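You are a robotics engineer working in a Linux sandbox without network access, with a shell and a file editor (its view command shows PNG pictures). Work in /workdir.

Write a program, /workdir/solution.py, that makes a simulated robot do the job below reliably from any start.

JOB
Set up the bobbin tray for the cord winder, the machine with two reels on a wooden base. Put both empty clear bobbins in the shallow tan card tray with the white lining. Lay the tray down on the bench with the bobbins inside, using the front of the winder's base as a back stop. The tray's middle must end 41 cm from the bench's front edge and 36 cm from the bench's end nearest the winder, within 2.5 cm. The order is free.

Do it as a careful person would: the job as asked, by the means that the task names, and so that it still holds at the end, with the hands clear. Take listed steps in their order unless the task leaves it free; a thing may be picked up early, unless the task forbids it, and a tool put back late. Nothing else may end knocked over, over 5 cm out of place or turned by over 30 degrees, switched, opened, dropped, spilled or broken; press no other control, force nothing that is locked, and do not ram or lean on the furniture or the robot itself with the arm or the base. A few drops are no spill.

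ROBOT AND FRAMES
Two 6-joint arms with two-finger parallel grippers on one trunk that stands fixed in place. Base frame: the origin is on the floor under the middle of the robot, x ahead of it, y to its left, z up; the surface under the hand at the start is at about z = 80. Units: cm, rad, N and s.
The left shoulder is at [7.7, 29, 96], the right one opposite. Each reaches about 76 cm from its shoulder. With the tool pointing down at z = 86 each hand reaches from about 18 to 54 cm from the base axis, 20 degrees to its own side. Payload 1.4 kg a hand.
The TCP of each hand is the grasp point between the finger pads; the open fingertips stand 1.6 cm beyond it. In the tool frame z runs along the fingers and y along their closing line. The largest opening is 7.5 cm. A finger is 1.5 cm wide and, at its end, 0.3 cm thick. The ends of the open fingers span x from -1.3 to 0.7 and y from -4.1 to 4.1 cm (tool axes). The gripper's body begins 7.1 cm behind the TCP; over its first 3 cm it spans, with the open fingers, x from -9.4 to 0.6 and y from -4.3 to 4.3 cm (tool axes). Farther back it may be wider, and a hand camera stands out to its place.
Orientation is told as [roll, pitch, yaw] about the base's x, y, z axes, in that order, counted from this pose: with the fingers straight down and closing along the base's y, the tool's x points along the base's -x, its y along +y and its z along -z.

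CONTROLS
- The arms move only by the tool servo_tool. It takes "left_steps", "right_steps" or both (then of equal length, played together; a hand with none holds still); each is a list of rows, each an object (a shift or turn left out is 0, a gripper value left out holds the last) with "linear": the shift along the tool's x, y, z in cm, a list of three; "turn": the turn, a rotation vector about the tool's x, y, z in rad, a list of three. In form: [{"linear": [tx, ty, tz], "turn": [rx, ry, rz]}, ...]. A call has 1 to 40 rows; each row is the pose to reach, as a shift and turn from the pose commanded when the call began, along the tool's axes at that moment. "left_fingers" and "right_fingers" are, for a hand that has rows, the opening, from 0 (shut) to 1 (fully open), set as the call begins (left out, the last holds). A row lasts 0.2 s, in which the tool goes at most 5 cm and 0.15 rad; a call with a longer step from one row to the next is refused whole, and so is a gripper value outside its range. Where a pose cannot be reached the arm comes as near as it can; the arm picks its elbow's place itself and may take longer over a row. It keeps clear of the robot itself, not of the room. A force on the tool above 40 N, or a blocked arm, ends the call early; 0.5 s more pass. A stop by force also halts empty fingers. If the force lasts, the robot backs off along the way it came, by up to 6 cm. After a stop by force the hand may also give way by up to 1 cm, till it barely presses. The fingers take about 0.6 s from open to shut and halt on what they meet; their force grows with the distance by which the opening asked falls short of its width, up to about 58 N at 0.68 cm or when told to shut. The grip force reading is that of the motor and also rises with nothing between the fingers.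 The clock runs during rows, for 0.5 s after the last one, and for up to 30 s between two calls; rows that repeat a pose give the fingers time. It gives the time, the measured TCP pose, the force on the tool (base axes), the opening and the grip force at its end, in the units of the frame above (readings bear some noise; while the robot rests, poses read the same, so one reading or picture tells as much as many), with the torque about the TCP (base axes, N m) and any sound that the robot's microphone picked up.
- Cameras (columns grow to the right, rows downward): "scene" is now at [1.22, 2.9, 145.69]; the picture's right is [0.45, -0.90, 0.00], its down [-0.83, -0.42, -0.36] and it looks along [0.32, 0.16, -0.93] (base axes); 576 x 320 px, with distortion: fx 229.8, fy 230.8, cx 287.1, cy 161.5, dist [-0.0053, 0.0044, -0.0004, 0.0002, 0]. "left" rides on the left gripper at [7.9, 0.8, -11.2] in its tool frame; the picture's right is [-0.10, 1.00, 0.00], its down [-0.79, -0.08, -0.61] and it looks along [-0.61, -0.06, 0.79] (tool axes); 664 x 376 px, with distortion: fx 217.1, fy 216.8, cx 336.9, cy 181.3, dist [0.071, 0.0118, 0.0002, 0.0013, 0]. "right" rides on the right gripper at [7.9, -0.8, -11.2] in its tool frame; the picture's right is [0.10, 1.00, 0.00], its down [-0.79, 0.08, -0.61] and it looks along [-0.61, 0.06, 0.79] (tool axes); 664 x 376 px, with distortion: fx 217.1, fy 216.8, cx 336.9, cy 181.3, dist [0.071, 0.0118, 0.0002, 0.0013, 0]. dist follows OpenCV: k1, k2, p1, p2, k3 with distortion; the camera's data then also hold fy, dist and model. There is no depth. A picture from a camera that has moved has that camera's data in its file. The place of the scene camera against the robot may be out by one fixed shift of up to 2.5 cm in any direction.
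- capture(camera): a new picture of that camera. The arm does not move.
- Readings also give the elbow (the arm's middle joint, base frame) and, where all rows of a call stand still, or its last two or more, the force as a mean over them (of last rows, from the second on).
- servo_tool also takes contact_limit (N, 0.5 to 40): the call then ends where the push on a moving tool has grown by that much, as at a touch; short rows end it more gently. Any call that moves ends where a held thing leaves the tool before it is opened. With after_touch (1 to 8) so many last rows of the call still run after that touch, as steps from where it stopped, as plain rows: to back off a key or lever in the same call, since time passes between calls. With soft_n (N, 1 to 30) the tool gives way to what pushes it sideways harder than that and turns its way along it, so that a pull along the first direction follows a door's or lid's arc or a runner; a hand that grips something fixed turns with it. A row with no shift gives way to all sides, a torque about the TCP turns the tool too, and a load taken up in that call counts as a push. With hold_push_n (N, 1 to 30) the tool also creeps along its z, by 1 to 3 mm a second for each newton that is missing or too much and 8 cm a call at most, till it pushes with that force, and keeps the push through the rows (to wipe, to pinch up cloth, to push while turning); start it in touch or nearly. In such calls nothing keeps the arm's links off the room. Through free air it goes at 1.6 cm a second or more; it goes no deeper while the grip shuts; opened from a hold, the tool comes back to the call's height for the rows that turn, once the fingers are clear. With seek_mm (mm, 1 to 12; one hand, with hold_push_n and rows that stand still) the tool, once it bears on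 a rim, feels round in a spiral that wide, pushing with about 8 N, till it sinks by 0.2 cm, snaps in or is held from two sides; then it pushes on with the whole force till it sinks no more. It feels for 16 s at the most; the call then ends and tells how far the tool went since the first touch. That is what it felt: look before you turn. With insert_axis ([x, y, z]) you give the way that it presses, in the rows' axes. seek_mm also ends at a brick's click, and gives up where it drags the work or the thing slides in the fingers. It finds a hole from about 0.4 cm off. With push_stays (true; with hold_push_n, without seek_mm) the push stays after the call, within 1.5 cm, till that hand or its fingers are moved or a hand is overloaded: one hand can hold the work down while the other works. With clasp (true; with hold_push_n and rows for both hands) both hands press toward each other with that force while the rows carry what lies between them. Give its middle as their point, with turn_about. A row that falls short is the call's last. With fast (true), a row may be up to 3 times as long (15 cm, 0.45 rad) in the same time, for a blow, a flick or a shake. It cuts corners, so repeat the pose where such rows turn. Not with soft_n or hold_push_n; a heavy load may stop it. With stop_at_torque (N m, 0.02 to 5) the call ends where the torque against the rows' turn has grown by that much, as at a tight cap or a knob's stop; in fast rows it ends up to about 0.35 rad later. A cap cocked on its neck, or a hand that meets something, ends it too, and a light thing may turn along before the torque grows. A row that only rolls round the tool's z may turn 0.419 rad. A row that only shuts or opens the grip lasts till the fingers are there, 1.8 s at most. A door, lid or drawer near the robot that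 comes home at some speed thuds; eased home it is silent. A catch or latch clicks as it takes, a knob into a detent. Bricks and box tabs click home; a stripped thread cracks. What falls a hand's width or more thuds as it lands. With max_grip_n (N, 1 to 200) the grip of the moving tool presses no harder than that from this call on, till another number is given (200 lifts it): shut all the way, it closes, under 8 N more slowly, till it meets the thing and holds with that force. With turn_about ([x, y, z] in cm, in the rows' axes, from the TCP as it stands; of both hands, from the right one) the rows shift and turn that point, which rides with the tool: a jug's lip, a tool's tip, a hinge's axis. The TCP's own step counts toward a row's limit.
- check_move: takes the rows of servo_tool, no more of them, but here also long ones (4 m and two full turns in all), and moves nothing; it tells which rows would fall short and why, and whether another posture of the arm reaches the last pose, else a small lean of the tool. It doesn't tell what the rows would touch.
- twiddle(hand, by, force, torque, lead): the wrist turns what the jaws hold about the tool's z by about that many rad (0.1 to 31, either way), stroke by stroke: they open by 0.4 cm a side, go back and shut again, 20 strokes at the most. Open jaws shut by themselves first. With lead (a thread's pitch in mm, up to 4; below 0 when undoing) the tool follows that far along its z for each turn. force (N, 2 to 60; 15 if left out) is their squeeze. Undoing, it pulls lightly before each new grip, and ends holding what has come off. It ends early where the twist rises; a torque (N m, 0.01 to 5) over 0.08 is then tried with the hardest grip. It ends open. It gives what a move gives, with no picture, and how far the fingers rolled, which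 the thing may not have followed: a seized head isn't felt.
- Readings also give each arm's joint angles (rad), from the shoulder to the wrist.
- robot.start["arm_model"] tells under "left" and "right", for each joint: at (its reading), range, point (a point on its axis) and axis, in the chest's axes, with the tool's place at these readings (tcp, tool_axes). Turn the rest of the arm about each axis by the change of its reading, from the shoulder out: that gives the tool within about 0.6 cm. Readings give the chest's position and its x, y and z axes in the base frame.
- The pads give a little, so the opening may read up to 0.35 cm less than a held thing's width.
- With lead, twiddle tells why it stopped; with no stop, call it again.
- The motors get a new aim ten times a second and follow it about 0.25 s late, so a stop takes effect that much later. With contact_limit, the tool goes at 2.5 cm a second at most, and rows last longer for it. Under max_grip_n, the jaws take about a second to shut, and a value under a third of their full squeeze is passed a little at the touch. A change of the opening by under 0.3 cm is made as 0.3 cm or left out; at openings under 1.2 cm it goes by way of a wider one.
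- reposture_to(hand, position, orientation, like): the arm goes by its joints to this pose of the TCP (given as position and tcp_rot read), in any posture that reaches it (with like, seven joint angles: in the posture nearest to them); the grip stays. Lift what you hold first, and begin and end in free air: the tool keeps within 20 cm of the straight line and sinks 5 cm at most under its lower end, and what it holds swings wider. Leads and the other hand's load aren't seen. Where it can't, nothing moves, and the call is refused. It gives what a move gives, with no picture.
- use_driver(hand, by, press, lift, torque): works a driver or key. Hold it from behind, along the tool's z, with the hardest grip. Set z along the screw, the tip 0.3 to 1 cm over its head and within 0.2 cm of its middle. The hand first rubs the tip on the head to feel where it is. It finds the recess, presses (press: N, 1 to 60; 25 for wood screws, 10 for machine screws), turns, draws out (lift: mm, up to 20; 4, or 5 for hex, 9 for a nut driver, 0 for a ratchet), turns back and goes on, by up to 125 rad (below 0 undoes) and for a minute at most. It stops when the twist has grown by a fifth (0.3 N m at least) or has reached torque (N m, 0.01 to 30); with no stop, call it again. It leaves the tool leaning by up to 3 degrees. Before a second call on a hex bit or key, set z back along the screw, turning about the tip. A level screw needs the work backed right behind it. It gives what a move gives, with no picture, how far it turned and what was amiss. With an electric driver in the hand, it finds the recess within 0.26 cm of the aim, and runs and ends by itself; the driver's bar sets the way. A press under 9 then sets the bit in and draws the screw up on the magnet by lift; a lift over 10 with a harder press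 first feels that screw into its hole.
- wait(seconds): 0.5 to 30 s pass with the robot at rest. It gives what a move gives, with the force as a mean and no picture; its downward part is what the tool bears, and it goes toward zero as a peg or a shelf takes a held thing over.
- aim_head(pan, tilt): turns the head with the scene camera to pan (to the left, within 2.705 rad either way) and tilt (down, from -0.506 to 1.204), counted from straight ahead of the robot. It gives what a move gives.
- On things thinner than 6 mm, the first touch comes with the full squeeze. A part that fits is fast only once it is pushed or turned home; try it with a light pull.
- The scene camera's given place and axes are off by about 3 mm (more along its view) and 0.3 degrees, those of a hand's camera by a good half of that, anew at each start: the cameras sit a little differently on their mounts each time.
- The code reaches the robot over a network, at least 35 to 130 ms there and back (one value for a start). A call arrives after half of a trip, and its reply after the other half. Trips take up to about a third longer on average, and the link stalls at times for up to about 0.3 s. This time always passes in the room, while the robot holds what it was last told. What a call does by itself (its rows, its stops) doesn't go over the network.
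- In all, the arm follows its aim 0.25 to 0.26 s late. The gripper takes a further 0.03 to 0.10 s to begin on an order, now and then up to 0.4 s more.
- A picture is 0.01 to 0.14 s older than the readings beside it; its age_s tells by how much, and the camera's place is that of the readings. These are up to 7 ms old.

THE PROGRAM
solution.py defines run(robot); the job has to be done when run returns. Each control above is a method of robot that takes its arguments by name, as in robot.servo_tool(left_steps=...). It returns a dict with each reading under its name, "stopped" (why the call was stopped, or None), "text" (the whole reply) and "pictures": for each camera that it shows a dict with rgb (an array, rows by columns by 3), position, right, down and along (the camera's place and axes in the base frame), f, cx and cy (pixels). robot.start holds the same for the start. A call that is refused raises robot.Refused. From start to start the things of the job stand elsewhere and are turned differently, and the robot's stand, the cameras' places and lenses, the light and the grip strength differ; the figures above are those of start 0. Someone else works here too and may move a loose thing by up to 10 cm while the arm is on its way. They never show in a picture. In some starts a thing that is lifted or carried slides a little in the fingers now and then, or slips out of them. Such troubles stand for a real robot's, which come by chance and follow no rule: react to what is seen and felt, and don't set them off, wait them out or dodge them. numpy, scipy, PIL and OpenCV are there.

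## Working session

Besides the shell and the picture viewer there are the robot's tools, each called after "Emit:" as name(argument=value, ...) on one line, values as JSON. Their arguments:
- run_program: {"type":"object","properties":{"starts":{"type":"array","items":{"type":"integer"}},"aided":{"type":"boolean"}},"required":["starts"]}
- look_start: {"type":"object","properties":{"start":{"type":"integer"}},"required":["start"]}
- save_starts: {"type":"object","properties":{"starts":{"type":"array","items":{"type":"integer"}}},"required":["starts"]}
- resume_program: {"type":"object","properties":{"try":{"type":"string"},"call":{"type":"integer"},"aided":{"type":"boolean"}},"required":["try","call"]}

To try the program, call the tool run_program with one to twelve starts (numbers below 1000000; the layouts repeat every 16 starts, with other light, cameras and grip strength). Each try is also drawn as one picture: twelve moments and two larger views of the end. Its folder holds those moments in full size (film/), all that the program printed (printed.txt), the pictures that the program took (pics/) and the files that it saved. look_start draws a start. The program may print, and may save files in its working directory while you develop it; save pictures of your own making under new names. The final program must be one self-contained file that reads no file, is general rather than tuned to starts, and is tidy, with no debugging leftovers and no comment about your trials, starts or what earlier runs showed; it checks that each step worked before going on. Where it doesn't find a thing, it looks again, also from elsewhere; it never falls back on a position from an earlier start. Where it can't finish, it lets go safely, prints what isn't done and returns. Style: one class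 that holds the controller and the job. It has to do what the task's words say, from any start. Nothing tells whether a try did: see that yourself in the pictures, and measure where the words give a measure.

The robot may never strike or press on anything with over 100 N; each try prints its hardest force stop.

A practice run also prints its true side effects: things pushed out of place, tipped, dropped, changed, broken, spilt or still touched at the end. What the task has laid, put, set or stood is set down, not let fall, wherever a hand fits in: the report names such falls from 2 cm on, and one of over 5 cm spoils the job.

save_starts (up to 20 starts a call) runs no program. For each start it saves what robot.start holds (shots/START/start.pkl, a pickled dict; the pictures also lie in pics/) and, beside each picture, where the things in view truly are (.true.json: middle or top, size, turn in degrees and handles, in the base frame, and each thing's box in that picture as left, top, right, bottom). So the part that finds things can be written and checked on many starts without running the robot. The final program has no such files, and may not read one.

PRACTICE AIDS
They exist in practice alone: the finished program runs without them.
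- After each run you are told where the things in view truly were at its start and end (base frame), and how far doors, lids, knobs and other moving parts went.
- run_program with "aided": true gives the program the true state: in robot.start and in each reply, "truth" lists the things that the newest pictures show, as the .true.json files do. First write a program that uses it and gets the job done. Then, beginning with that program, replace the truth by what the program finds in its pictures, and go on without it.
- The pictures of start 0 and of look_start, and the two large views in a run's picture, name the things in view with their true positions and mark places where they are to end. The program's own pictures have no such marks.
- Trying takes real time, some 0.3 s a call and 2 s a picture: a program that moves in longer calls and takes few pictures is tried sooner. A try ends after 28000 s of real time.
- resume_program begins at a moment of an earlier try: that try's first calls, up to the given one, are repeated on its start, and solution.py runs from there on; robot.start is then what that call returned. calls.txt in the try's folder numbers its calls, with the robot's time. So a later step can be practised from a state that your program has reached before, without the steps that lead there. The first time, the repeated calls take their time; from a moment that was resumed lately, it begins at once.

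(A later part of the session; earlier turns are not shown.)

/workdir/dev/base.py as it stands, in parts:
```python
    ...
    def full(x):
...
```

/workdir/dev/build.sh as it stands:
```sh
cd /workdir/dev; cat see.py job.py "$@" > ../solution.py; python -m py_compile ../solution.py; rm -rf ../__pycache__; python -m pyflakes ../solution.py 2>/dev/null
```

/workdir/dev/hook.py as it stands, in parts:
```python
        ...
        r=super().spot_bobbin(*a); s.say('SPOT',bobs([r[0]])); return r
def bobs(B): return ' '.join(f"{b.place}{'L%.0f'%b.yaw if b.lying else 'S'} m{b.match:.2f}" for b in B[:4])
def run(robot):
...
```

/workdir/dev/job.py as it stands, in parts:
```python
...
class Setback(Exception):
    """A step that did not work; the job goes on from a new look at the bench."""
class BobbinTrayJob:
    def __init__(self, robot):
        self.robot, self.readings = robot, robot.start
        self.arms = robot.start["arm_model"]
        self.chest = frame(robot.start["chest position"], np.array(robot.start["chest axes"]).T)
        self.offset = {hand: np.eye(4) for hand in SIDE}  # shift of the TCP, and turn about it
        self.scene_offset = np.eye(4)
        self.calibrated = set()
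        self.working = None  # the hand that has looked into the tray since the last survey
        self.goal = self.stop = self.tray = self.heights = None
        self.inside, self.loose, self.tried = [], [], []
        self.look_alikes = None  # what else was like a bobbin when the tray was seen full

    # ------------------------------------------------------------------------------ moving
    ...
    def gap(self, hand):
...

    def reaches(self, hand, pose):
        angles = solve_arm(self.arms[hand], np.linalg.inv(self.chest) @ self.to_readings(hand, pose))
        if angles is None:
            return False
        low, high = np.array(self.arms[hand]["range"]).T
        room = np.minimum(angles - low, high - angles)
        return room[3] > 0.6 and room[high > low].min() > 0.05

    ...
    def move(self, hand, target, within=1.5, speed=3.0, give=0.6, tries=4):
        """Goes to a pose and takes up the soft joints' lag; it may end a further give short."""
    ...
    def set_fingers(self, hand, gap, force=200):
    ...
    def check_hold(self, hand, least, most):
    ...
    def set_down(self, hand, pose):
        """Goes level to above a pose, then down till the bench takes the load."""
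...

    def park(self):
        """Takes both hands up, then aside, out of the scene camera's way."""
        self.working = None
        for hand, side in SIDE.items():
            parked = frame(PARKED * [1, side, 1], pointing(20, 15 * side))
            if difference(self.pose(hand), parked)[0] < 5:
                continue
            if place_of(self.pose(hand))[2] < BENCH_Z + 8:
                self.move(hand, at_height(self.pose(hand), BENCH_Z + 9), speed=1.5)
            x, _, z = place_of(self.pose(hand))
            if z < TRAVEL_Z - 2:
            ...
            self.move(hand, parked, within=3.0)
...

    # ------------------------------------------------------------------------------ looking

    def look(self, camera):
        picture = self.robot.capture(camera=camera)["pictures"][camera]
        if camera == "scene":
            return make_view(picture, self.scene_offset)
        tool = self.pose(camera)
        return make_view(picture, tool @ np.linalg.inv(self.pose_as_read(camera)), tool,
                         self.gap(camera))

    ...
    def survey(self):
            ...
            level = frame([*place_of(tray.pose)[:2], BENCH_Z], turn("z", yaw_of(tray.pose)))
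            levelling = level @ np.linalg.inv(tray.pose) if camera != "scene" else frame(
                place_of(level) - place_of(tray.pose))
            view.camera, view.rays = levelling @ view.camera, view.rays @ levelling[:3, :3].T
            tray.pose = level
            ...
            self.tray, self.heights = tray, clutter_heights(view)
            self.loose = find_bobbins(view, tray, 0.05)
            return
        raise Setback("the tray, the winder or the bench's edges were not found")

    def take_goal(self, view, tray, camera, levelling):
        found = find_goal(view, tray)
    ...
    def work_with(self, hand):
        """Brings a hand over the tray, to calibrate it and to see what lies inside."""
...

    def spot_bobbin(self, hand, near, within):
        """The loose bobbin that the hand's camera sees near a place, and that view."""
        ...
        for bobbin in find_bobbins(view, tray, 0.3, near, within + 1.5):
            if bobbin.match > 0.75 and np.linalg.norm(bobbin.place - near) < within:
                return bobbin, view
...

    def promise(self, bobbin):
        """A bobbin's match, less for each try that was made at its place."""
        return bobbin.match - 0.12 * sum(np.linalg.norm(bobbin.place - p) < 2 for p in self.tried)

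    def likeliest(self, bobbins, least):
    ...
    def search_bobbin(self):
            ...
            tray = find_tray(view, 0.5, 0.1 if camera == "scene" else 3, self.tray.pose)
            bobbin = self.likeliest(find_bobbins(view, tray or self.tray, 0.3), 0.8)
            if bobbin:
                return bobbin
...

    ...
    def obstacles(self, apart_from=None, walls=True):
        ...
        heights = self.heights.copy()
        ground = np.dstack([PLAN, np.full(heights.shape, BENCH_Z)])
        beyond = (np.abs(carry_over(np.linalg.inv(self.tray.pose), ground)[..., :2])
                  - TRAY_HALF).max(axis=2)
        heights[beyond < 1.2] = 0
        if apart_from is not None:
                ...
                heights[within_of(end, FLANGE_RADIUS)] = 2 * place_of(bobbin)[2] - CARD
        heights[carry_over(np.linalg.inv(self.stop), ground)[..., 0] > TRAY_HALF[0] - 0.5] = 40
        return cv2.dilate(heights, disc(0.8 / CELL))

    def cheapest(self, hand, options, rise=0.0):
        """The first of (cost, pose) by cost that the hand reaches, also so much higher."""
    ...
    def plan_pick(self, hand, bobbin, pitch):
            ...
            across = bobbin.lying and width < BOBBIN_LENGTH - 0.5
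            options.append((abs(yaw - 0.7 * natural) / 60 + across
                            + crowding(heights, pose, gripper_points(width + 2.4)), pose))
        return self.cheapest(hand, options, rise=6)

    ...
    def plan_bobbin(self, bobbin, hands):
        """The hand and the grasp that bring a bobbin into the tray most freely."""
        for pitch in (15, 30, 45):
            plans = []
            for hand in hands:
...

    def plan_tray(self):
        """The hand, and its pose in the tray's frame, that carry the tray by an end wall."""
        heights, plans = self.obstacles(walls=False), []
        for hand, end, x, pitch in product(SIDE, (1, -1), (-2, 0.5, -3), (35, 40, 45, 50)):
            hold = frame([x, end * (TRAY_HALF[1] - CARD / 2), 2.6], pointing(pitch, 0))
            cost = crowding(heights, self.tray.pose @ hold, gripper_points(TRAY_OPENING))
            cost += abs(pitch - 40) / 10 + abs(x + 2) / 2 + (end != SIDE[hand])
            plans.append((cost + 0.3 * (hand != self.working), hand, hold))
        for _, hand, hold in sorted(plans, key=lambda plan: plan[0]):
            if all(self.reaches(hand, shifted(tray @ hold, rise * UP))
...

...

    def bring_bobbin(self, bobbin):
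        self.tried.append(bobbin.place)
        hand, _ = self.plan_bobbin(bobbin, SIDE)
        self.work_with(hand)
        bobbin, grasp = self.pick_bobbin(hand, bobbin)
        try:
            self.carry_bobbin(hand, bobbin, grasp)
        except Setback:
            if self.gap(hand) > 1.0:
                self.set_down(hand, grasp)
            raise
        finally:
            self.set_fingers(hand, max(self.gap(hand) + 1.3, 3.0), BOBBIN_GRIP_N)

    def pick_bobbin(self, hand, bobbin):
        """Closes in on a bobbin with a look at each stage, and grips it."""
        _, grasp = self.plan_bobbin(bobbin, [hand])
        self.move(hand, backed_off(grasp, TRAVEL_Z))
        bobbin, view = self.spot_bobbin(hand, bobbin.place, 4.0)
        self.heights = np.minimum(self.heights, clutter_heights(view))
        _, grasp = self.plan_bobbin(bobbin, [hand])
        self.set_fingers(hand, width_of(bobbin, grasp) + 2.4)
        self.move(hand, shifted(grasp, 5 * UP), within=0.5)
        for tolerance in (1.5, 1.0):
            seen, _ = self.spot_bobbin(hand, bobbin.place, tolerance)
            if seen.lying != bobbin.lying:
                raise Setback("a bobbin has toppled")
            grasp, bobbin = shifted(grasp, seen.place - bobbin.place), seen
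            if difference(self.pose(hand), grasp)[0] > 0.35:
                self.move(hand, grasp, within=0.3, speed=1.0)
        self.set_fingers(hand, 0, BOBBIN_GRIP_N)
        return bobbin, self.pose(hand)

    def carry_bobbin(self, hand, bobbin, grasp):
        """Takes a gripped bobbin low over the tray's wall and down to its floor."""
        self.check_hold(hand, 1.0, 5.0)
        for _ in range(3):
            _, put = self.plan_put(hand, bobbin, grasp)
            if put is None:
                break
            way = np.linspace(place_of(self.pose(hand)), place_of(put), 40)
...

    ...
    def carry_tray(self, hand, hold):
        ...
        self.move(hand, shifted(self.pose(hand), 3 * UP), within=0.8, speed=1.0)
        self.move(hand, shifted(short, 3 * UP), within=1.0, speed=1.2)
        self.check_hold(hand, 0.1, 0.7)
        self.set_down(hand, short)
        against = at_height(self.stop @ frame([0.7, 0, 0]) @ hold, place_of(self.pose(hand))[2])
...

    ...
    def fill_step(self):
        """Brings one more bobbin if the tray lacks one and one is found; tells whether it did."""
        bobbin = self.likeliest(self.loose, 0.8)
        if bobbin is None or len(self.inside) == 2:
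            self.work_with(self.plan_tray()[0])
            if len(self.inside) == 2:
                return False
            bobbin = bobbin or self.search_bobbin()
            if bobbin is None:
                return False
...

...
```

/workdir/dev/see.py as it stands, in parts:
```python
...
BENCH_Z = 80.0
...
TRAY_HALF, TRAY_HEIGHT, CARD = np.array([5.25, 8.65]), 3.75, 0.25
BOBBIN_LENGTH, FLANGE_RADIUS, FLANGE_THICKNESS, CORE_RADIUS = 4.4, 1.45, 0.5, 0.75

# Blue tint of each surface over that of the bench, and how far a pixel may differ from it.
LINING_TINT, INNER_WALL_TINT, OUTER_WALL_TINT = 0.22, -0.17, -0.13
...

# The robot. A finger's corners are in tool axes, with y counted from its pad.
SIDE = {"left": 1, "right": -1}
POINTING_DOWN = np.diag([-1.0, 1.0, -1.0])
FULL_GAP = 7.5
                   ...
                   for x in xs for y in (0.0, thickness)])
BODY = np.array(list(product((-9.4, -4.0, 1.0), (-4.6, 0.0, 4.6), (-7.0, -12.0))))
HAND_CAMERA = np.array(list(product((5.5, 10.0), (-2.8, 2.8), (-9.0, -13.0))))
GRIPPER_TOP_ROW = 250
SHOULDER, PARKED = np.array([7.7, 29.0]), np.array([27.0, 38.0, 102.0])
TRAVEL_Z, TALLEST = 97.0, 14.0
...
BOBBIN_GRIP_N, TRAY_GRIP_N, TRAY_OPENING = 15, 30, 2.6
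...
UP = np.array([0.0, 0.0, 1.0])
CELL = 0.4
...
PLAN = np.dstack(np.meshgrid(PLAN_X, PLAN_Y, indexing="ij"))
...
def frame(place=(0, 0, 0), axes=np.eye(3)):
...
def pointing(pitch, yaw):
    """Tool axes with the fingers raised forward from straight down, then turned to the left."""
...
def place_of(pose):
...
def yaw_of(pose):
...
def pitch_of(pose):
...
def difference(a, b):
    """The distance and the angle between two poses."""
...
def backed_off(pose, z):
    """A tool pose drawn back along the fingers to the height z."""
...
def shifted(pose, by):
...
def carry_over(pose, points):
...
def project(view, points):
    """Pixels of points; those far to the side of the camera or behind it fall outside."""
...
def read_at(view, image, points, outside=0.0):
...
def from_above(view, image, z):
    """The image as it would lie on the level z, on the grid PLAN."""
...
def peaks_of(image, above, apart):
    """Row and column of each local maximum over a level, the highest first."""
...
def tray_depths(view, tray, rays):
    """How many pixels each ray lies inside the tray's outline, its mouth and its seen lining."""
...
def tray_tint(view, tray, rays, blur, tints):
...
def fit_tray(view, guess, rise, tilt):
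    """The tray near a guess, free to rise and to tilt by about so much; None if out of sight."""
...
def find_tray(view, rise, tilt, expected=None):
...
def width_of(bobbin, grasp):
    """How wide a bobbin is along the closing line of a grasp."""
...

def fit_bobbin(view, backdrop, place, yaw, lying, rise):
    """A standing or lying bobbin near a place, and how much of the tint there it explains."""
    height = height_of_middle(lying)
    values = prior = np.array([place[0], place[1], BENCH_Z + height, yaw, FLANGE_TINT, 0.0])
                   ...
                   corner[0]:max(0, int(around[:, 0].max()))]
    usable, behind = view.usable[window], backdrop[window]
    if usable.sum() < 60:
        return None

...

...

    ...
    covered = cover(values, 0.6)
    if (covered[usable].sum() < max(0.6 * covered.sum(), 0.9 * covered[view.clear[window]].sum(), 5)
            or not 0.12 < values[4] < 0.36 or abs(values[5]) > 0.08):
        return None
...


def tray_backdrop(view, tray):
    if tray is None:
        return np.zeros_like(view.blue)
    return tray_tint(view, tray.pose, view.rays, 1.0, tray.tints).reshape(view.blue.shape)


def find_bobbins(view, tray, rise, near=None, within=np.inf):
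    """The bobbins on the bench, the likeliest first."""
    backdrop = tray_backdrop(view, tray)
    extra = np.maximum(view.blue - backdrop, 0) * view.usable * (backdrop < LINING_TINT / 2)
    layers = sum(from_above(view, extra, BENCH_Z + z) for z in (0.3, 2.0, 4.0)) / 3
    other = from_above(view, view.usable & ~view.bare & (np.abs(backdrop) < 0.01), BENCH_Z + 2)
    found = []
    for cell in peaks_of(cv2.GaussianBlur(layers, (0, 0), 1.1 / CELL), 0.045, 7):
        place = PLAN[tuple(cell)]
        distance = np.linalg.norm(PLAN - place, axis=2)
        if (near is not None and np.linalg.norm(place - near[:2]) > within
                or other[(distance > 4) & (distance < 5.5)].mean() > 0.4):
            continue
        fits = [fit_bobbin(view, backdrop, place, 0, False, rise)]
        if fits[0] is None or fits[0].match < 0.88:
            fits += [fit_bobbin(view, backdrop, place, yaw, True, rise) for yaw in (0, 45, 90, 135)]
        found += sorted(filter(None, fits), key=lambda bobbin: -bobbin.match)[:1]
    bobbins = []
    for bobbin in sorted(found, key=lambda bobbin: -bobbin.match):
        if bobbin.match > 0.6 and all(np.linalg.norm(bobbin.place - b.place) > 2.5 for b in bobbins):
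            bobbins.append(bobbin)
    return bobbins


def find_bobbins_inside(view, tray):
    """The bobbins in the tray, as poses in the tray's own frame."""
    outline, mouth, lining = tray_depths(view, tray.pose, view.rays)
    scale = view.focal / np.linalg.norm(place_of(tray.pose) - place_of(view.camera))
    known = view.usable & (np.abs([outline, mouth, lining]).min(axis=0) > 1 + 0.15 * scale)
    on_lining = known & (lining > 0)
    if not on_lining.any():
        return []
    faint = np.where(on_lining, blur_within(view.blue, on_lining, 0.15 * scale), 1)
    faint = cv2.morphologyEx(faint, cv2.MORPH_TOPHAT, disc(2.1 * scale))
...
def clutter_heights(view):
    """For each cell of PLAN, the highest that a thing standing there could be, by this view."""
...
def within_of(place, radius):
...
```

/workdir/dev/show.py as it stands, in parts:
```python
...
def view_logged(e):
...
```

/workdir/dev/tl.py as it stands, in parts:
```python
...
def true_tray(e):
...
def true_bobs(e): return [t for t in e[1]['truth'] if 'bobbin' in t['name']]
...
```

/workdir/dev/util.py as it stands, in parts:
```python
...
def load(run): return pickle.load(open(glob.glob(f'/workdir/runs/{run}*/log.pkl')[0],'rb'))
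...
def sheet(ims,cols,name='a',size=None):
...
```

View /workdir/v/a.png

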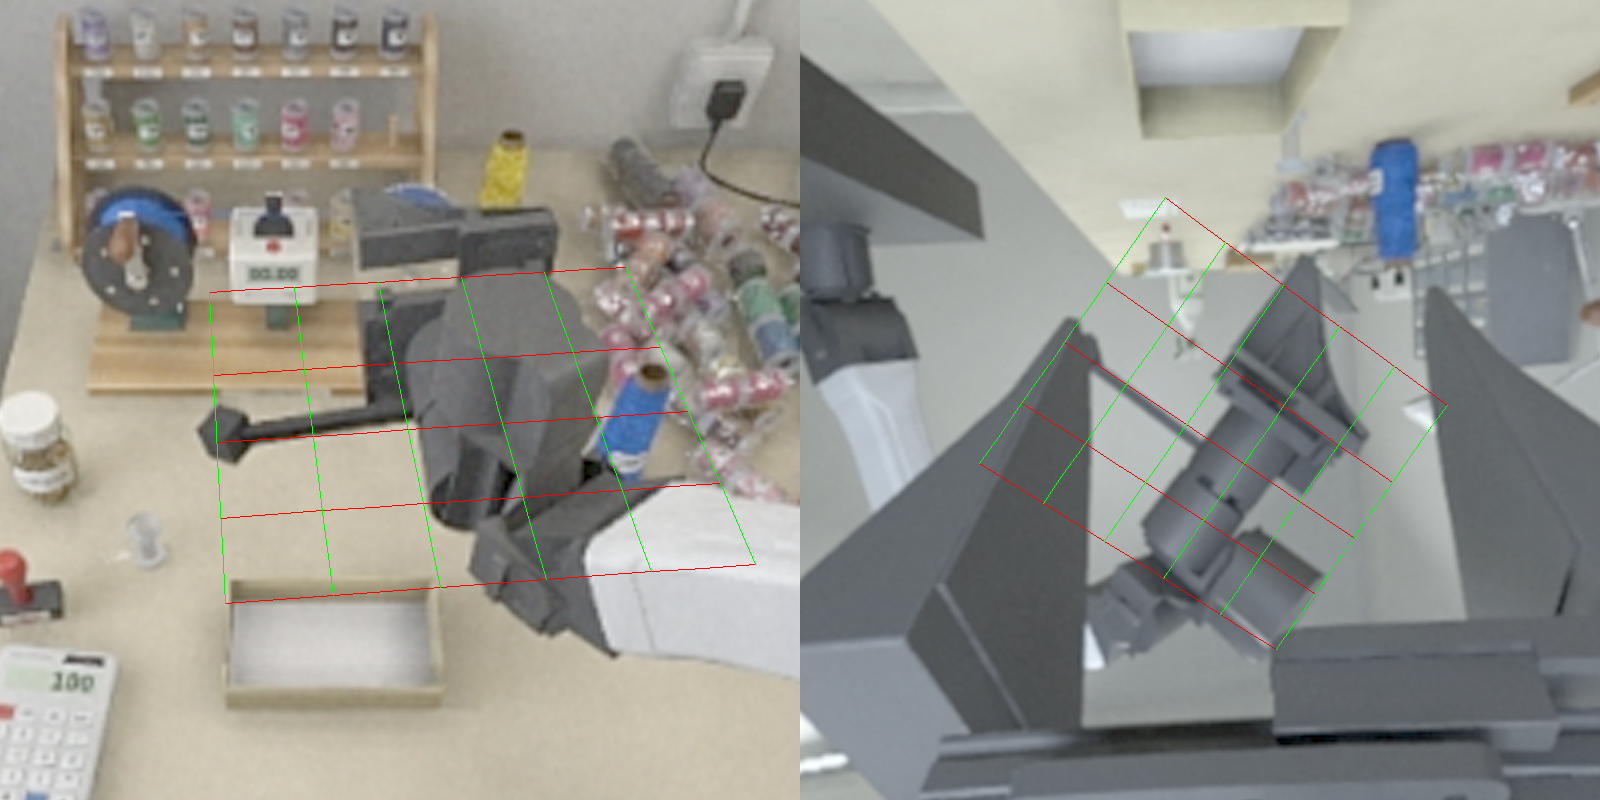

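```bash
cd /workdir/dev; cp see.py see_v1.py; cp job.py job_v1.py; python - <<'E'
import re
s=open('see.py').read()
def rep(a,b):
    global s
    assert s.count(a)==1,(s.count(a),a)
    s=s.replace(a,b)
rep("""BOBBIN_LENGTH, FLANGE_RADIUS, FLANGE_THICKNESS, CORE_RADIUS = 4.4, 1.45, 0.5, 0.75
""","""BOBBIN_LENGTH, FLANGE_RADIUS, FLANGE_THICKNESS, CORE_RADIUS = 4.4, 1.45, 0.5, 0.75
CRANK_ROOM = 4.0  # kept free before the winder's base, where the crank handles stand out
""")
rep("""BODY = np.array(list(product((-9.4, -4.0, 1.0), (-4.6, 0.0, 4.6), (-7.0, -12.0))))
""","""BODY = np.array([*product((-9.4, -4.0, 1.0), (-4.6, 0.0, 4.6), (-7.0, -12.0)),
                 *product((-14.0,), (-3.5, 3.5), (-14.5,))])
""")
rep("""def fit_bobbin(view, backdrop, place, yaw, lying, rise):
    \"\"\"A standing or lying bobbin near a place, and how much of the tint there it explains.\"\"\"
""","""def fit_bobbin(view, backdrop, unhidden, place, yaw, lying, rise):
    \"\"\"A standing or lying bobbin near a place, and how much of the tint there it explains.\"\"\"
""")
rep("""    usable, behind = view.usable[window], backdrop[window]
""","""    unhidden, behind = unhidden[window], backdrop[window]
    usable = view.usable[window] & unhidden
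""")
rep("""    if (covered[usable].sum() < max(0.6 * covered.sum(), 0.9 * covered[view.clear[window]].sum(), 5)
""","""    if (covered[usable].sum() < max(0.4 * covered.sum(), 0.9 * covered[unhidden].sum(), 5)
""")
rep("""    if tray is None:
        return np.zeros_like(view.blue)
    return tray_tint(view, tray.pose, view.rays, 1.0, tray.tints).reshape(view.blue.shape)

""","""    return tray_tint(view, tray.pose, view.rays, 1.0, tray.tints).reshape(view.blue.shape)


def beyond_walls(tray, points):
    \"\"\"How far points lie outside the tray's near, right, far and left wall.\"\"\"
    local = carry_over(np.linalg.inv(tray), points)[..., :2]
    return np.concatenate([-local - TRAY_HALF, local - TRAY_HALF], axis=-1)

""")
a=s.index("def find_bobbins(view"); b=s.index("def find_bobbins_inside")
s=s[:a]+'''def find_bobbins(view, tray, rise, near=None, within=np.inf):
    """The bobbins on the bench, the likeliest first."""
    backdrop = tray_backdrop(view, tray)
    beside_tray = view.clear & (tray_depths(view, tray.pose, view.rays)[0] < -1.0)
    camera_sides = beyond_walls(tray.pose, place_of(view.camera)) > 0
    extra = np.maximum(view.blue - backdrop, 0) * view.usable * (backdrop < LINING_TINT / 2)
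    layers = sum(from_above(view, extra, BENCH_Z + z) for z in (0.3, 2.0, 4.0)) / 3
    other = from_above(view, view.usable & ~view.bare & (np.abs(backdrop) < 0.01), BENCH_Z + 2)
    places = [PLAN[tuple(cell)]
              for cell in peaks_of(cv2.GaussianBlur(layers, (0, 0), 1.1 / CELL), 0.04, 7)]
    if near is not None:
        places = [near[:2]] + [p for p in places if np.linalg.norm(p - near[:2]) < within]
    found = []
    for place in places:
        distance = np.linalg.norm(PLAN - place, axis=2)
        if other[(distance > 4) & (distance < 5.5)].mean() > 0.4:
            continue
        sides = beyond_walls(tray.pose, [*place, BENCH_Z]) > 0
        unhidden = view.clear if (sides & camera_sides).any() else beside_tray
        fits = [fit_bobbin(view, backdrop, unhidden, place, 0, False, rise)]
        if fits[0] is None or fits[0].match < 0.88:
            fits += [fit_bobbin(view, backdrop, unhidden, place, yaw, True, rise)
                     for yaw in (0, 45, 90, 135)]
        found += sorted(filter(None, fits), key=lambda bobbin: -bobbin.match)[:1]
    bobbins = []
    for bobbin in sorted(found, key=lambda bobbin: -bobbin.match):
        if (bobbin.match > 0.6 and beyond_walls(tray.pose, bobbin.place).max() > 0.3
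                and all(np.linalg.norm(bobbin.place - b.place) > 2.5 for b in bobbins)):
            bobbins.append(bobbin)
    return bobbins


'''+s[b:]
open('see.py','w').write(s)
E
cat > t8.py <<'E'
# all logged spot/survey looks: match of true bobbins and best false
from show import *
from multiprocessing import Pool
def one(a):
    run,i=a; e=load(run)[i]; r=e[1]
    if r.get('tray') is None or not('spot' in e[0] or 'look_around' in e[0]): return None
    v=view_logged(e); sc=e[0].startswith('scene')
    T=true_tray(e)
    tr=find_tray(v,0.02,0.1,r['tray']) if sc else fit_tray(v,r['tray'],0.5,1.5)
    if tr is None or tr.match<.55: tr=SimpleNamespace(pose=r['tray'],tints=np.array([.22,-.17,-.13]))
    off=place_of(r['tray'])-place_of(T) if T is not None else np.zeros(3)
    B=find_bobbins(v,tr,0.05 if sc else 0.3)
    tb=[np.array(t['centre'])+off for t in true_bobs(e)]
    out=[]
    for b in B:
        d=min([np.linalg.norm(b.place-t) for t in tb],default=9)
        out.append((d<2.5,round(b.match,2),'L' if b.lying else 'S',round(d,1)))
    return run,i,e[0][:12],out
if __name__=='__main__':
    A=[(d.split('/')[-1],i) for a in sys.argv[1:] for d in sorted(glob.glob(f'/workdir/runs/{a}*')) for i in range(len(load(d.split('/')[-1])))]
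    R=[r for r in Pool(8).map(one,A) if r]
    for k in ('scene','left','right'):
        print(k,'true',sorted(float(o[1]) for r in R if r[2].startswith(k) for o in r[3] if o[0])[:25])
        print(k,'false',sorted((float(o[1]) for r in R if r[2].startswith(k) for o in r[3] if not o[0]),reverse=True)[:15])
    for r in R:
        if any(o[0] and (o[1]<.82 or o[2]=='L') or not o[0] and o[1]>.79 for o in r[3]) or ('spot' in r[2] and not any(o[0] for o in r[3])): print(r[:3],[(bool(a),float(b),c,float(d)) for a,b,c,d in r[3]])
E
nproc; time OMP_NUM_THREADS=1 python t8.py 005 006
```

```text
2
scene true [0.89, 0.9, 0.91, 0.93, 0.93, 0.93, 0.93, 0.93, 0.93, 0.93, 0.94, 0.94, 0.94, 0.94, 0.94, 0.94, 0.94, 0.94, 0.94, 0.94, 0.94, 0.95, 0.95, 0.95, 0.96]
scene false [0.95, 0.94, 0.84, 0.8, 0.79, 0.79, 0.79, 0.78, 0.78, 0.78, 0.77, 0.77, 0.77, 0.76, 0.76]
left true [0.8, 0.83, 0.84, 0.85, 0.85, 0.85, 0.85, 0.86, 0.87, 0.87, 0.87, 0.87, 0.87, 0.87, 0.88, 0.88, 0.88, 0.88, 0.88, 0.89, 0.89, 0.89, 0.89, 0.89, 0.89]
left false [0.91, 0.9, 0.89, 0.88, 0.87, 0.85, 0.82, 0.74, 0.69, 0.69, 0.67, 0.66, 0.64]
right true [0.77, 0.79, 0.8, 0.81, 0.81, 0.82, 0.83, 0.84, 0.84, 0.84, 0.85, 0.86, 0.86, 0.86, 0.86, 0.87, 0.87, 0.88, 0.88, 0.88, 0.89, 0.89, 0.9, 0.9, 0.9]
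right false [0.67, 0.67, 0.65, 0.64, 0.62, 0.62, 0.61]
('005_start2', 6, 'left:spot_bo') [(True, 0.94, 'S', 1.7), (False, 0.91, 'L', 12.8), (True, 0.89, 'S', 1.1)]
('006_start1', 17, 'right:spot_b') [(False, 0.62, 'L', 70.3)]
('006_start1', 27, 'right:look_a') [(True, 0.81, 'S', 1.9)]
('006_start1', 40, 'left:look_ar') [(True, 0.91, 'S', 0.3), (False, 0.85, 'L', 70.6)]
('006_start1', 42, 'right:look_a') [(True, 0.81, 'S', 1.9)]
('006_start1', 45, 'right:spot_b') [(False, 0.61, 'L', 70.3)]
('006_start1', 46, 'scene:look_a') [(True, 0.96, 'S', 0.1), (False, 0.8, 'L', 38.0)]
('006_start1', 53, 'left:look_ar') [(True, 0.92, 'S', 0.3), (False, 0.9, 'L', 71.4)]
('006_start1', 61, 'left:look_ar') [(True, 0.92, 'S', 0.5), (False, 0.82, 'L', 72.1)]
('006_start1', 76, 'left:look_ar') [(True, 0.91, 'S', 0.3), (False, 0.87, 'L', 71.9)]
('006_start1', 82, 'scene:look_a') [(False, 0.95, 'S', 18.9), (False, 0.72, 'L', 44.4)]
('006_start1', 86, 'right:spot_b') [(True, 0.77, 'S', 1.4)]
('006_start1', 88, 'scene:look_a') [(False, 0.94, 'S', 6.1), (False, 0.84, 'L', 35.5)]
('006_start1', 98, 'left:look_ar') [(True, 0.93, 'S', 1.0), (False, 0.89, 'L', 69.7)]
('006_start1', 100, 'right:look_a') [(True, 0.79, 'S', 1.3)]
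('006_start1', 111, 'left:look_ar') [(True, 0.91, 'S', 0.5), (False, 0.88, 'L', 70.9)]
('006_start1', 113, 'right:look_a') [(True, 0.8, 'S', 1.3)]
('006_start4', 3, 'left:spot_bo') [(True, 0.8, 'S', 0.6)]
('006_start6', 3, 'right:spot_b') []
real	4m26.998s
user	8m43.015s
sys	0m5.445s
```

```bash
cd /workdir/dev; cat > t9.py <<'E'
from show import *
def info(L,i):
    e=L[i]; r=e[1]; v=view_logged(e); sc=e[0].startswith('scene')
    tr=find_tray(v,0.02,0.1,r['tray']) if sc else fit_tray(v,r['tray'],0.5,1.5)
    if tr is None or tr.match<.55: tr=SimpleNamespace(pose=r['tray'],tints=np.array([.22,-.17,-.13]))
    B=find_bobbins(v,tr,0.05 if sc else 0.3)
    im=np.ascontiguousarray(pic(e)['rgb'][:,:,::-1])
    for b in B:
        u=project(v,b.place); cv2.circle(im,tuple(u.astype(int)),14,(0,0,255),1); cv2.putText(im,f"{b.match:.2f}",tuple((u+[14,0]).astype(int)),0,.45,(0,0,255),1)
    print(i,e[0],[(b.place,round(b.match,2),b.lying) for b in B],[(t['centre'],t['tilt']) for t in true_bobs(e)])
    return lab(im,i)
if __name__=='__main__':
    ims=[]
    for a in sys.argv[1:]:
        if '_' in a: L=load(a)
        else: ims.append(info(L,int(a)))
    sheet(ims,2,'a',(664,376))
E
time python t9.py 005_start2 6 006_start1 40 53 82 88 006_start6 3
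```

```text
6 left:spot_bobbin<spot_bobbin [(array([59.63, 20.2 , 81.85]), np.float64(0.94), False), (array([51.64, 30.82, 81.1 ]), np.float64(0.91), True), (array([ 52.56, -17.52,  82.84]), np.float64(0.89), False)] [([50.6, -16.3, 82.2], 0), ([56.9, 20.7, 82.2], 0)]
40 left:look_around<search_bobbin [(array([44.17,  8.52, 81.93]), np.float64(0.91), False), (array([ 63.03, -67.35,  82.17]), np.float64(0.85), True)] [([36.7, -2.7, 82.5], 0), ([45.2, 8.1, 82.2], 0)]
53 left:look_around<search_bobbin [(array([44.21,  8.54, 81.93]), np.float64(0.92), False), (array([ 63.51, -68.03,  82.02]), np.float64(0.9), True)] [([36.7, -2.7, 82.5], 0), ([45.2, 8.1, 82.2], 0)]
82 scene:look_around<survey [(array([52.53,  8.56, 82.2 ]), np.float64(0.95), False), (array([ 54.43, -35.25,  81.46]), np.float64(0.72), True)] [([63.4, -1.7, 82.5], 0), ([53.7, 8.2, 82.2], 0)]
88 scene:look_around<survey [(array([52.4 ,  8.53, 82.19]), np.float64(0.94), False), (array([ 54.35, -35.3 ,  81.46]), np.float64(0.84), True)] [([57.9, 2.1, 82.5], 0), ([53.5, 8.2, 82.2], 0)]
3 right:spot_bobbin<spot_bobbin [] [([44.5, -27.4, 82.2], 0), ([49.2, 4.6, 82.2], 0)]
real	0m13.943s
user	0m14.605s
sys	0m0.148s
```

View /workdir/v/a.png

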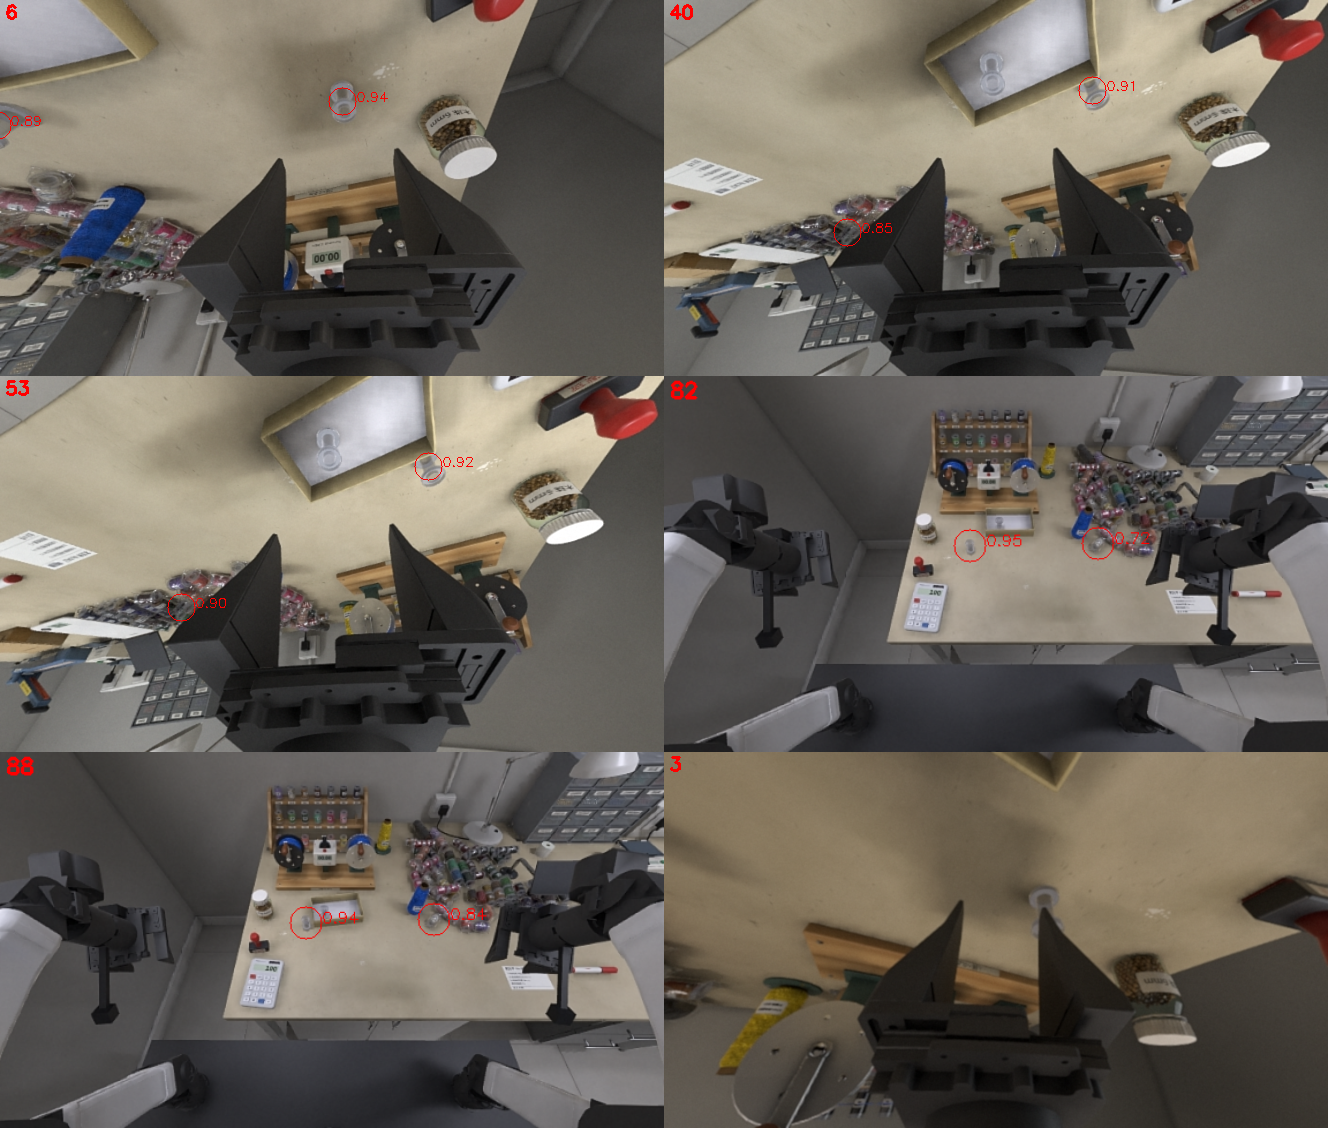

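```bash
cd /workdir/dev; python - <<'E'
s=open('see.py').read()
def rep(a,b):
    global s
    assert s.count(a)==1,(s.count(a),a)
    s=s.replace(a,b)
rep("""    other = from_above(view, view.usable & ~view.bare & (np.abs(backdrop) < 0.01), BENCH_Z + 2)
""","""    shown, bench, look_alike = (from_above(view, mask, BENCH_Z + 2) for mask in (
        beside_tray, beside_tray & view.bare, beside_tray & view.usable & ~view.bare))
""")
rep("""        distance = np.linalg.norm(PLAN - place, axis=2)
        if other[(distance > 4) & (distance < 5.5)].mean() > 0.4:
            continue
""","""        around = within_of(place, 5.5) & ~within_of(place, 4.0)
        if look_alike[around].mean() > 0.4 or bench[around].sum() < 0.3 * shown[around].sum() + 10:
            continue
""")
rep("""    if (covered[usable].sum() < max(0.4 * covered.sum(), 0.9 * covered[unhidden].sum(), 5)
            or not 0.12 < values[4] < 0.36 or abs(values[5]) > 0.08):
""","""    if (covered[usable].sum() < max(0.4 * covered.sum(), 0.9 * covered[unhidden].sum(), 5)
            or not read_at(view, np.ones_like(backdrop), values[None, :3])[0]
            or not 0.12 < values[4] < 0.36 or abs(values[5]) > 0.08):
""")
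rep("look_alike = (","pale = ("); rep("look_alike[around]","pale[around]")
open('see.py','w').write(s)

s=open('job.py').read()
rep("""        self.inside, self.loose, self.tried = [], [], []
        self.look_alikes = None  # what else was like a bobbin when the tray was seen full
""","""        self.inside, self.loose = [], []
        self.doubted = []  # places where something only looked like a bobbin
        self.grasps_tried = []
""")
rep("""    def reaches(self, hand, pose):
        angles""","""    def reaches(self, hand, pose):
        \"\"\"Whether the hand can take a pose with its body clear of the winder's cranks.\"\"\"
        if self.stop is not None and (beyond_walls(self.stop, carry_over(pose, BODY))[:, 2].max()
                                      > -CRANK_ROOM):
            return False
        angles""")
a=s.index("    def park(self):"); b=s.index("    # ------------------------------------------------------------------------------ looking")
s=s[:a]+'''    def withdraw(self, hand):
        """Draws a hand back along its fingers to the height where it travels."""
        if place_of(self.pose(hand))[2] < BENCH_Z + 5:
            self.move(hand, shifted(self.pose(hand), [-0.4, 0, 2]), within=0.9, speed=1.0)
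        if place_of(self.pose(hand))[2] < TRAVEL_Z - 2:
            high = backed_off(self.pose(hand), TRAVEL_Z)
            leans = [(more, frame(place_of(high), pointing(pitch_of(high) + more, yaw_of(high))))
                     for more in (0, 10, 20, 30)]
            _, pose = self.cheapest(hand, leans)
            self.move(hand, high if pose is None else pose, within=2.5, speed=2.0)

    def park(self):
        """Takes both hands up, then aside, out of the scene camera's way."""
        self.working = None
        for hand, side in SIDE.items():
            parked = frame(PARKED * [1, side, 1], pointing(20, 15 * side))
            if difference(self.pose(hand), parked)[0] > 5:
                self.withdraw(hand)
                self.move(hand, parked, within=3.0)
                self.set_fingers(hand, FULL_GAP)

'''+s[b:]
rep("""            levelling = level @ np.linalg.inv(tray.pose) if camera != "scene" else frame(
                place_of(level) - place_of(tray.pose))
""","""            if camera == "scene":
                levelling = frame(place_of(level) - place_of(tray.pose))
            else:
                levelling = level @ np.linalg.inv(tray.pose)
""")
rep("""            self.loose = find_bobbins(view, tray, 0.05)
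            return
""","""            self.loose = find_bobbins(view, tray, 0.05)
            if len(self.loose) > 2 and self.loose[1].match > SURE_MATCH:
                self.doubted += [other.place for other in self.loose[2:]]
            return
""")
rep("""    def spot_bobbin(self, hand, near, within):""","""    def spot_bobbin(self, hand, near, within, least):""")
rep("bobbin.match > 0.75 and","bobbin.match > least and")
rep("""        \"\"\"A bobbin's match, less for each try that was made at its place.\"\"\"
        return bobbin.match - 0.12 * sum(np.linalg.norm(bobbin.place - p) < 2 for p in self.tried)
""","""        \"\"\"A bobbin's match, less for each doubt about its place.\"\"\"
        return bobbin.match - 0.18 * sum(np.linalg.norm(bobbin.place - p) < 2 for p in self.doubted)
""")
rep("""            bobbin = self.likeliest(find_bobbins(view, tray or self.tray, 0.3), 0.8)
""","""            bobbin = self.likeliest(find_bobbins(view, tray or self.tray, 0.3), LIKELY_MATCH)
""")
rep("""        ground = np.dstack([PLAN, np.full(heights.shape, BENCH_Z)])
        beyond = (np.abs(carry_over(np.linalg.inv(self.tray.pose), ground)[..., :2])
                  - TRAY_HALF).max(axis=2)
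""","""        ground = np.dstack([PLAN, np.full(heights.shape, BENCH_Z)])
        beyond = beyond_walls(self.tray.pose, ground).max(axis=2)
""")
rep("""        heights[carry_over(np.linalg.inv(self.stop), ground)[..., 0] > TRAY_HALF[0] - 0.5] = 40
""","""        heights[beyond_walls(self.stop, ground)[..., 2] > -0.5] = TALLEST
""")
rep("""            options.append((abs(yaw - 0.7 * natural) / 60 + across
""","""            repeats = sum(np.less(difference(pose, old), (2, 25)).all() for old in self.grasps_tried)
            options.append((abs(yaw - 0.7 * natural) / 60 + across + repeats
""")
rep("for pitch in (15, 30, 45):\n            plans","for pitch in (15, 30, 45, 50):\n            plans")
rep("(1, -1), (-2, 0.5, -3), (35, 40, 45, 50)):","(1, -1), (-2, -1.2), (45, 50)):")
rep("""            cost += abs(pitch - 40) / 10 + abs(x + 2) / 2 + (end != SIDE[hand])
            plans.append((cost + 0.3 * (hand != self.working), hand, hold))
""","""            cost += (pitch - 45) / 10 + x + 2 + (end != SIDE[hand])
            plans.append((cost + 0.3 * (hand != (self.working or "left")), hand, hold))
""")
a=s.index("    def bring_bobbin"); b=s.index("    def carry_bobbin")
s=s[:a]+'''    def bring_bobbin(self, bobbin):
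        try:
            hand, _ = self.plan_bobbin(bobbin, SIDE)
        except Setback:
            self.doubted.append(bobbin.place)
            raise
        self.work_with(hand)
        bobbin, grasp = self.pick_bobbin(hand, self.confirm_bobbin(hand, bobbin))
        try:
            self.carry_bobbin(hand, bobbin, grasp)
        except Setback:
            if self.gap(hand) > 1.0:
                self.set_down(hand, grasp)
            raise
        finally:
            self.set_fingers(hand, max(self.gap(hand) + 1.3, 3.0), BOBBIN_GRIP_N)

    def confirm_bobbin(self, hand, bobbin):
        """Makes sure from above that a thing is an empty bobbin, and gives its place anew."""
        self.move(hand, backed_off(self.plan_bobbin(bobbin, [hand])[1], TRAVEL_Z))
        self.doubted.append(bobbin.place)
        bobbin, view = self.spot_bobbin(hand, bobbin.place, 4.0, 0.75)
        self.doubted.pop()
        self.heights = np.minimum(self.heights, clutter_heights(view))
        return bobbin

    def pick_bobbin(self, hand, bobbin):
        """Closes in on a bobbin with a look at each stage, and grips it."""
        _, grasp = self.plan_bobbin(bobbin, [hand])
        self.grasps_tried.append(grasp)
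        self.set_fingers(hand, width_of(bobbin, grasp) + 2.4)
        self.move(hand, shifted(grasp, 5 * UP), within=0.5)
        for tolerance in (1.5, 1.0):
            seen, _ = self.spot_bobbin(hand, bobbin.place, tolerance, 0.65)
            if seen.lying != bobbin.lying:
                raise Setback("a bobbin has toppled")
            grasp, bobbin = shifted(grasp, seen.place - bobbin.place), seen
            if difference(self.pose(hand), grasp)[0] > 0.35:
                self.move(hand, grasp, within=0.3, speed=1.0)
        self.set_fingers(hand, 0, BOBBIN_GRIP_N)
        return bobbin, self.pose(hand)

'''+s[b:]
rep("""        self.move(hand, shifted(short, 3 * UP), within=1.0, speed=1.2)
        self.check_hold(hand, 0.1, 0.7)
""","""        ahead = max(-2.0 - place_of(np.linalg.inv(self.stop) @ self.tray.pose)[0], 0)
        for back in (ahead, 0):
            self.move(hand, shifted(short, 3 * UP - back * self.stop[:3, 0]), within=1.0, speed=1.2)
            self.check_hold(hand, 0.1, 0.7)
""")
rep("""        bobbin = self.likeliest(self.loose, 0.8)
        if bobbin is None or len(self.inside) == 2:
            self.work_with(self.plan_tray()[0])
            if len(self.inside) == 2:
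                return False
            bobbin = bobbin or self.search_bobbin()
""","""        bobbin = self.likeliest(self.loose, SURE_MATCH)
        if bobbin is None:
            self.work_with(self.plan_tray()[0])
            if len(self.inside) == 2:
                return False
            bobbin = self.likeliest(self.loose, LIKELY_MATCH) or self.search_bobbin()
""")
open('job.py','w').write(s)
s=open('see.py').read()
rep("""
# The robot. A finger""","""
# How well a bobbin's shape must match a picture.
SURE_MATCH, LIKELY_MATCH = 0.87, 0.8

# The robot. A finger""")
open('see.py','w').write(s)
E
sh build.sh hook.py; python t9.py 005_start2 6 006_start1 40 53 88 9 10 86
```

```text
6 left:spot_bobbin<spot_bobbin [(array([59.63, 20.2 , 81.85]), np.float64(0.94), False)] [([50.6, -16.3, 82.2], 0), ([56.9, 20.7, 82.2], 0)]
40 left:look_around<search_bobbin [(array([44.17,  8.52, 81.93]), np.float64(0.91), False), (array([ 63.03, -67.35,  82.17]), np.float64(0.85), True)] [([36.7, -2.7, 82.5], 0), ([45.2, 8.1, 82.2], 0)]
53 left:look_around<search_bobbin [(array([44.21,  8.54, 81.93]), np.float64(0.92), False), (array([ 63.51, -68.03,  82.02]), np.float64(0.9), True)] [([36.7, -2.7, 82.5], 0), ([45.2, 8.1, 82.2], 0)]
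88 scene:look_around<survey [(array([52.4 ,  8.53, 82.19]), np.float64(0.94), False), (array([ 54.35, -35.3 ,  81.46]), np.float64(0.84), True)] [([57.9, 2.1, 82.5], 0), ([53.5, 8.2, 82.2], 0)]
9 left:spot_bobbin<spot_bobbin [(array([44.37,  8.51, 82.11]), np.float64(0.92), False)] [([36.7, -2.7, 82.5], 0), ([45.2, 8.1, 82.2], 0)]
10 left:spot_bobbin<spot_bobbin [(array([44.57,  8.62, 82.23]), np.float64(0.87), False)] [([36.7, -2.7, 82.5], 0), ([45.2, 8.1, 82.2], 0)]
86 right:spot_bobbin<spot_bobbin [(array([53.35,  9.35, 83.02]), np.float64(0.77), False)] [([63.4, -1.7, 82.5], 0), ([53.7, 8.2, 82.2], 0)]
```

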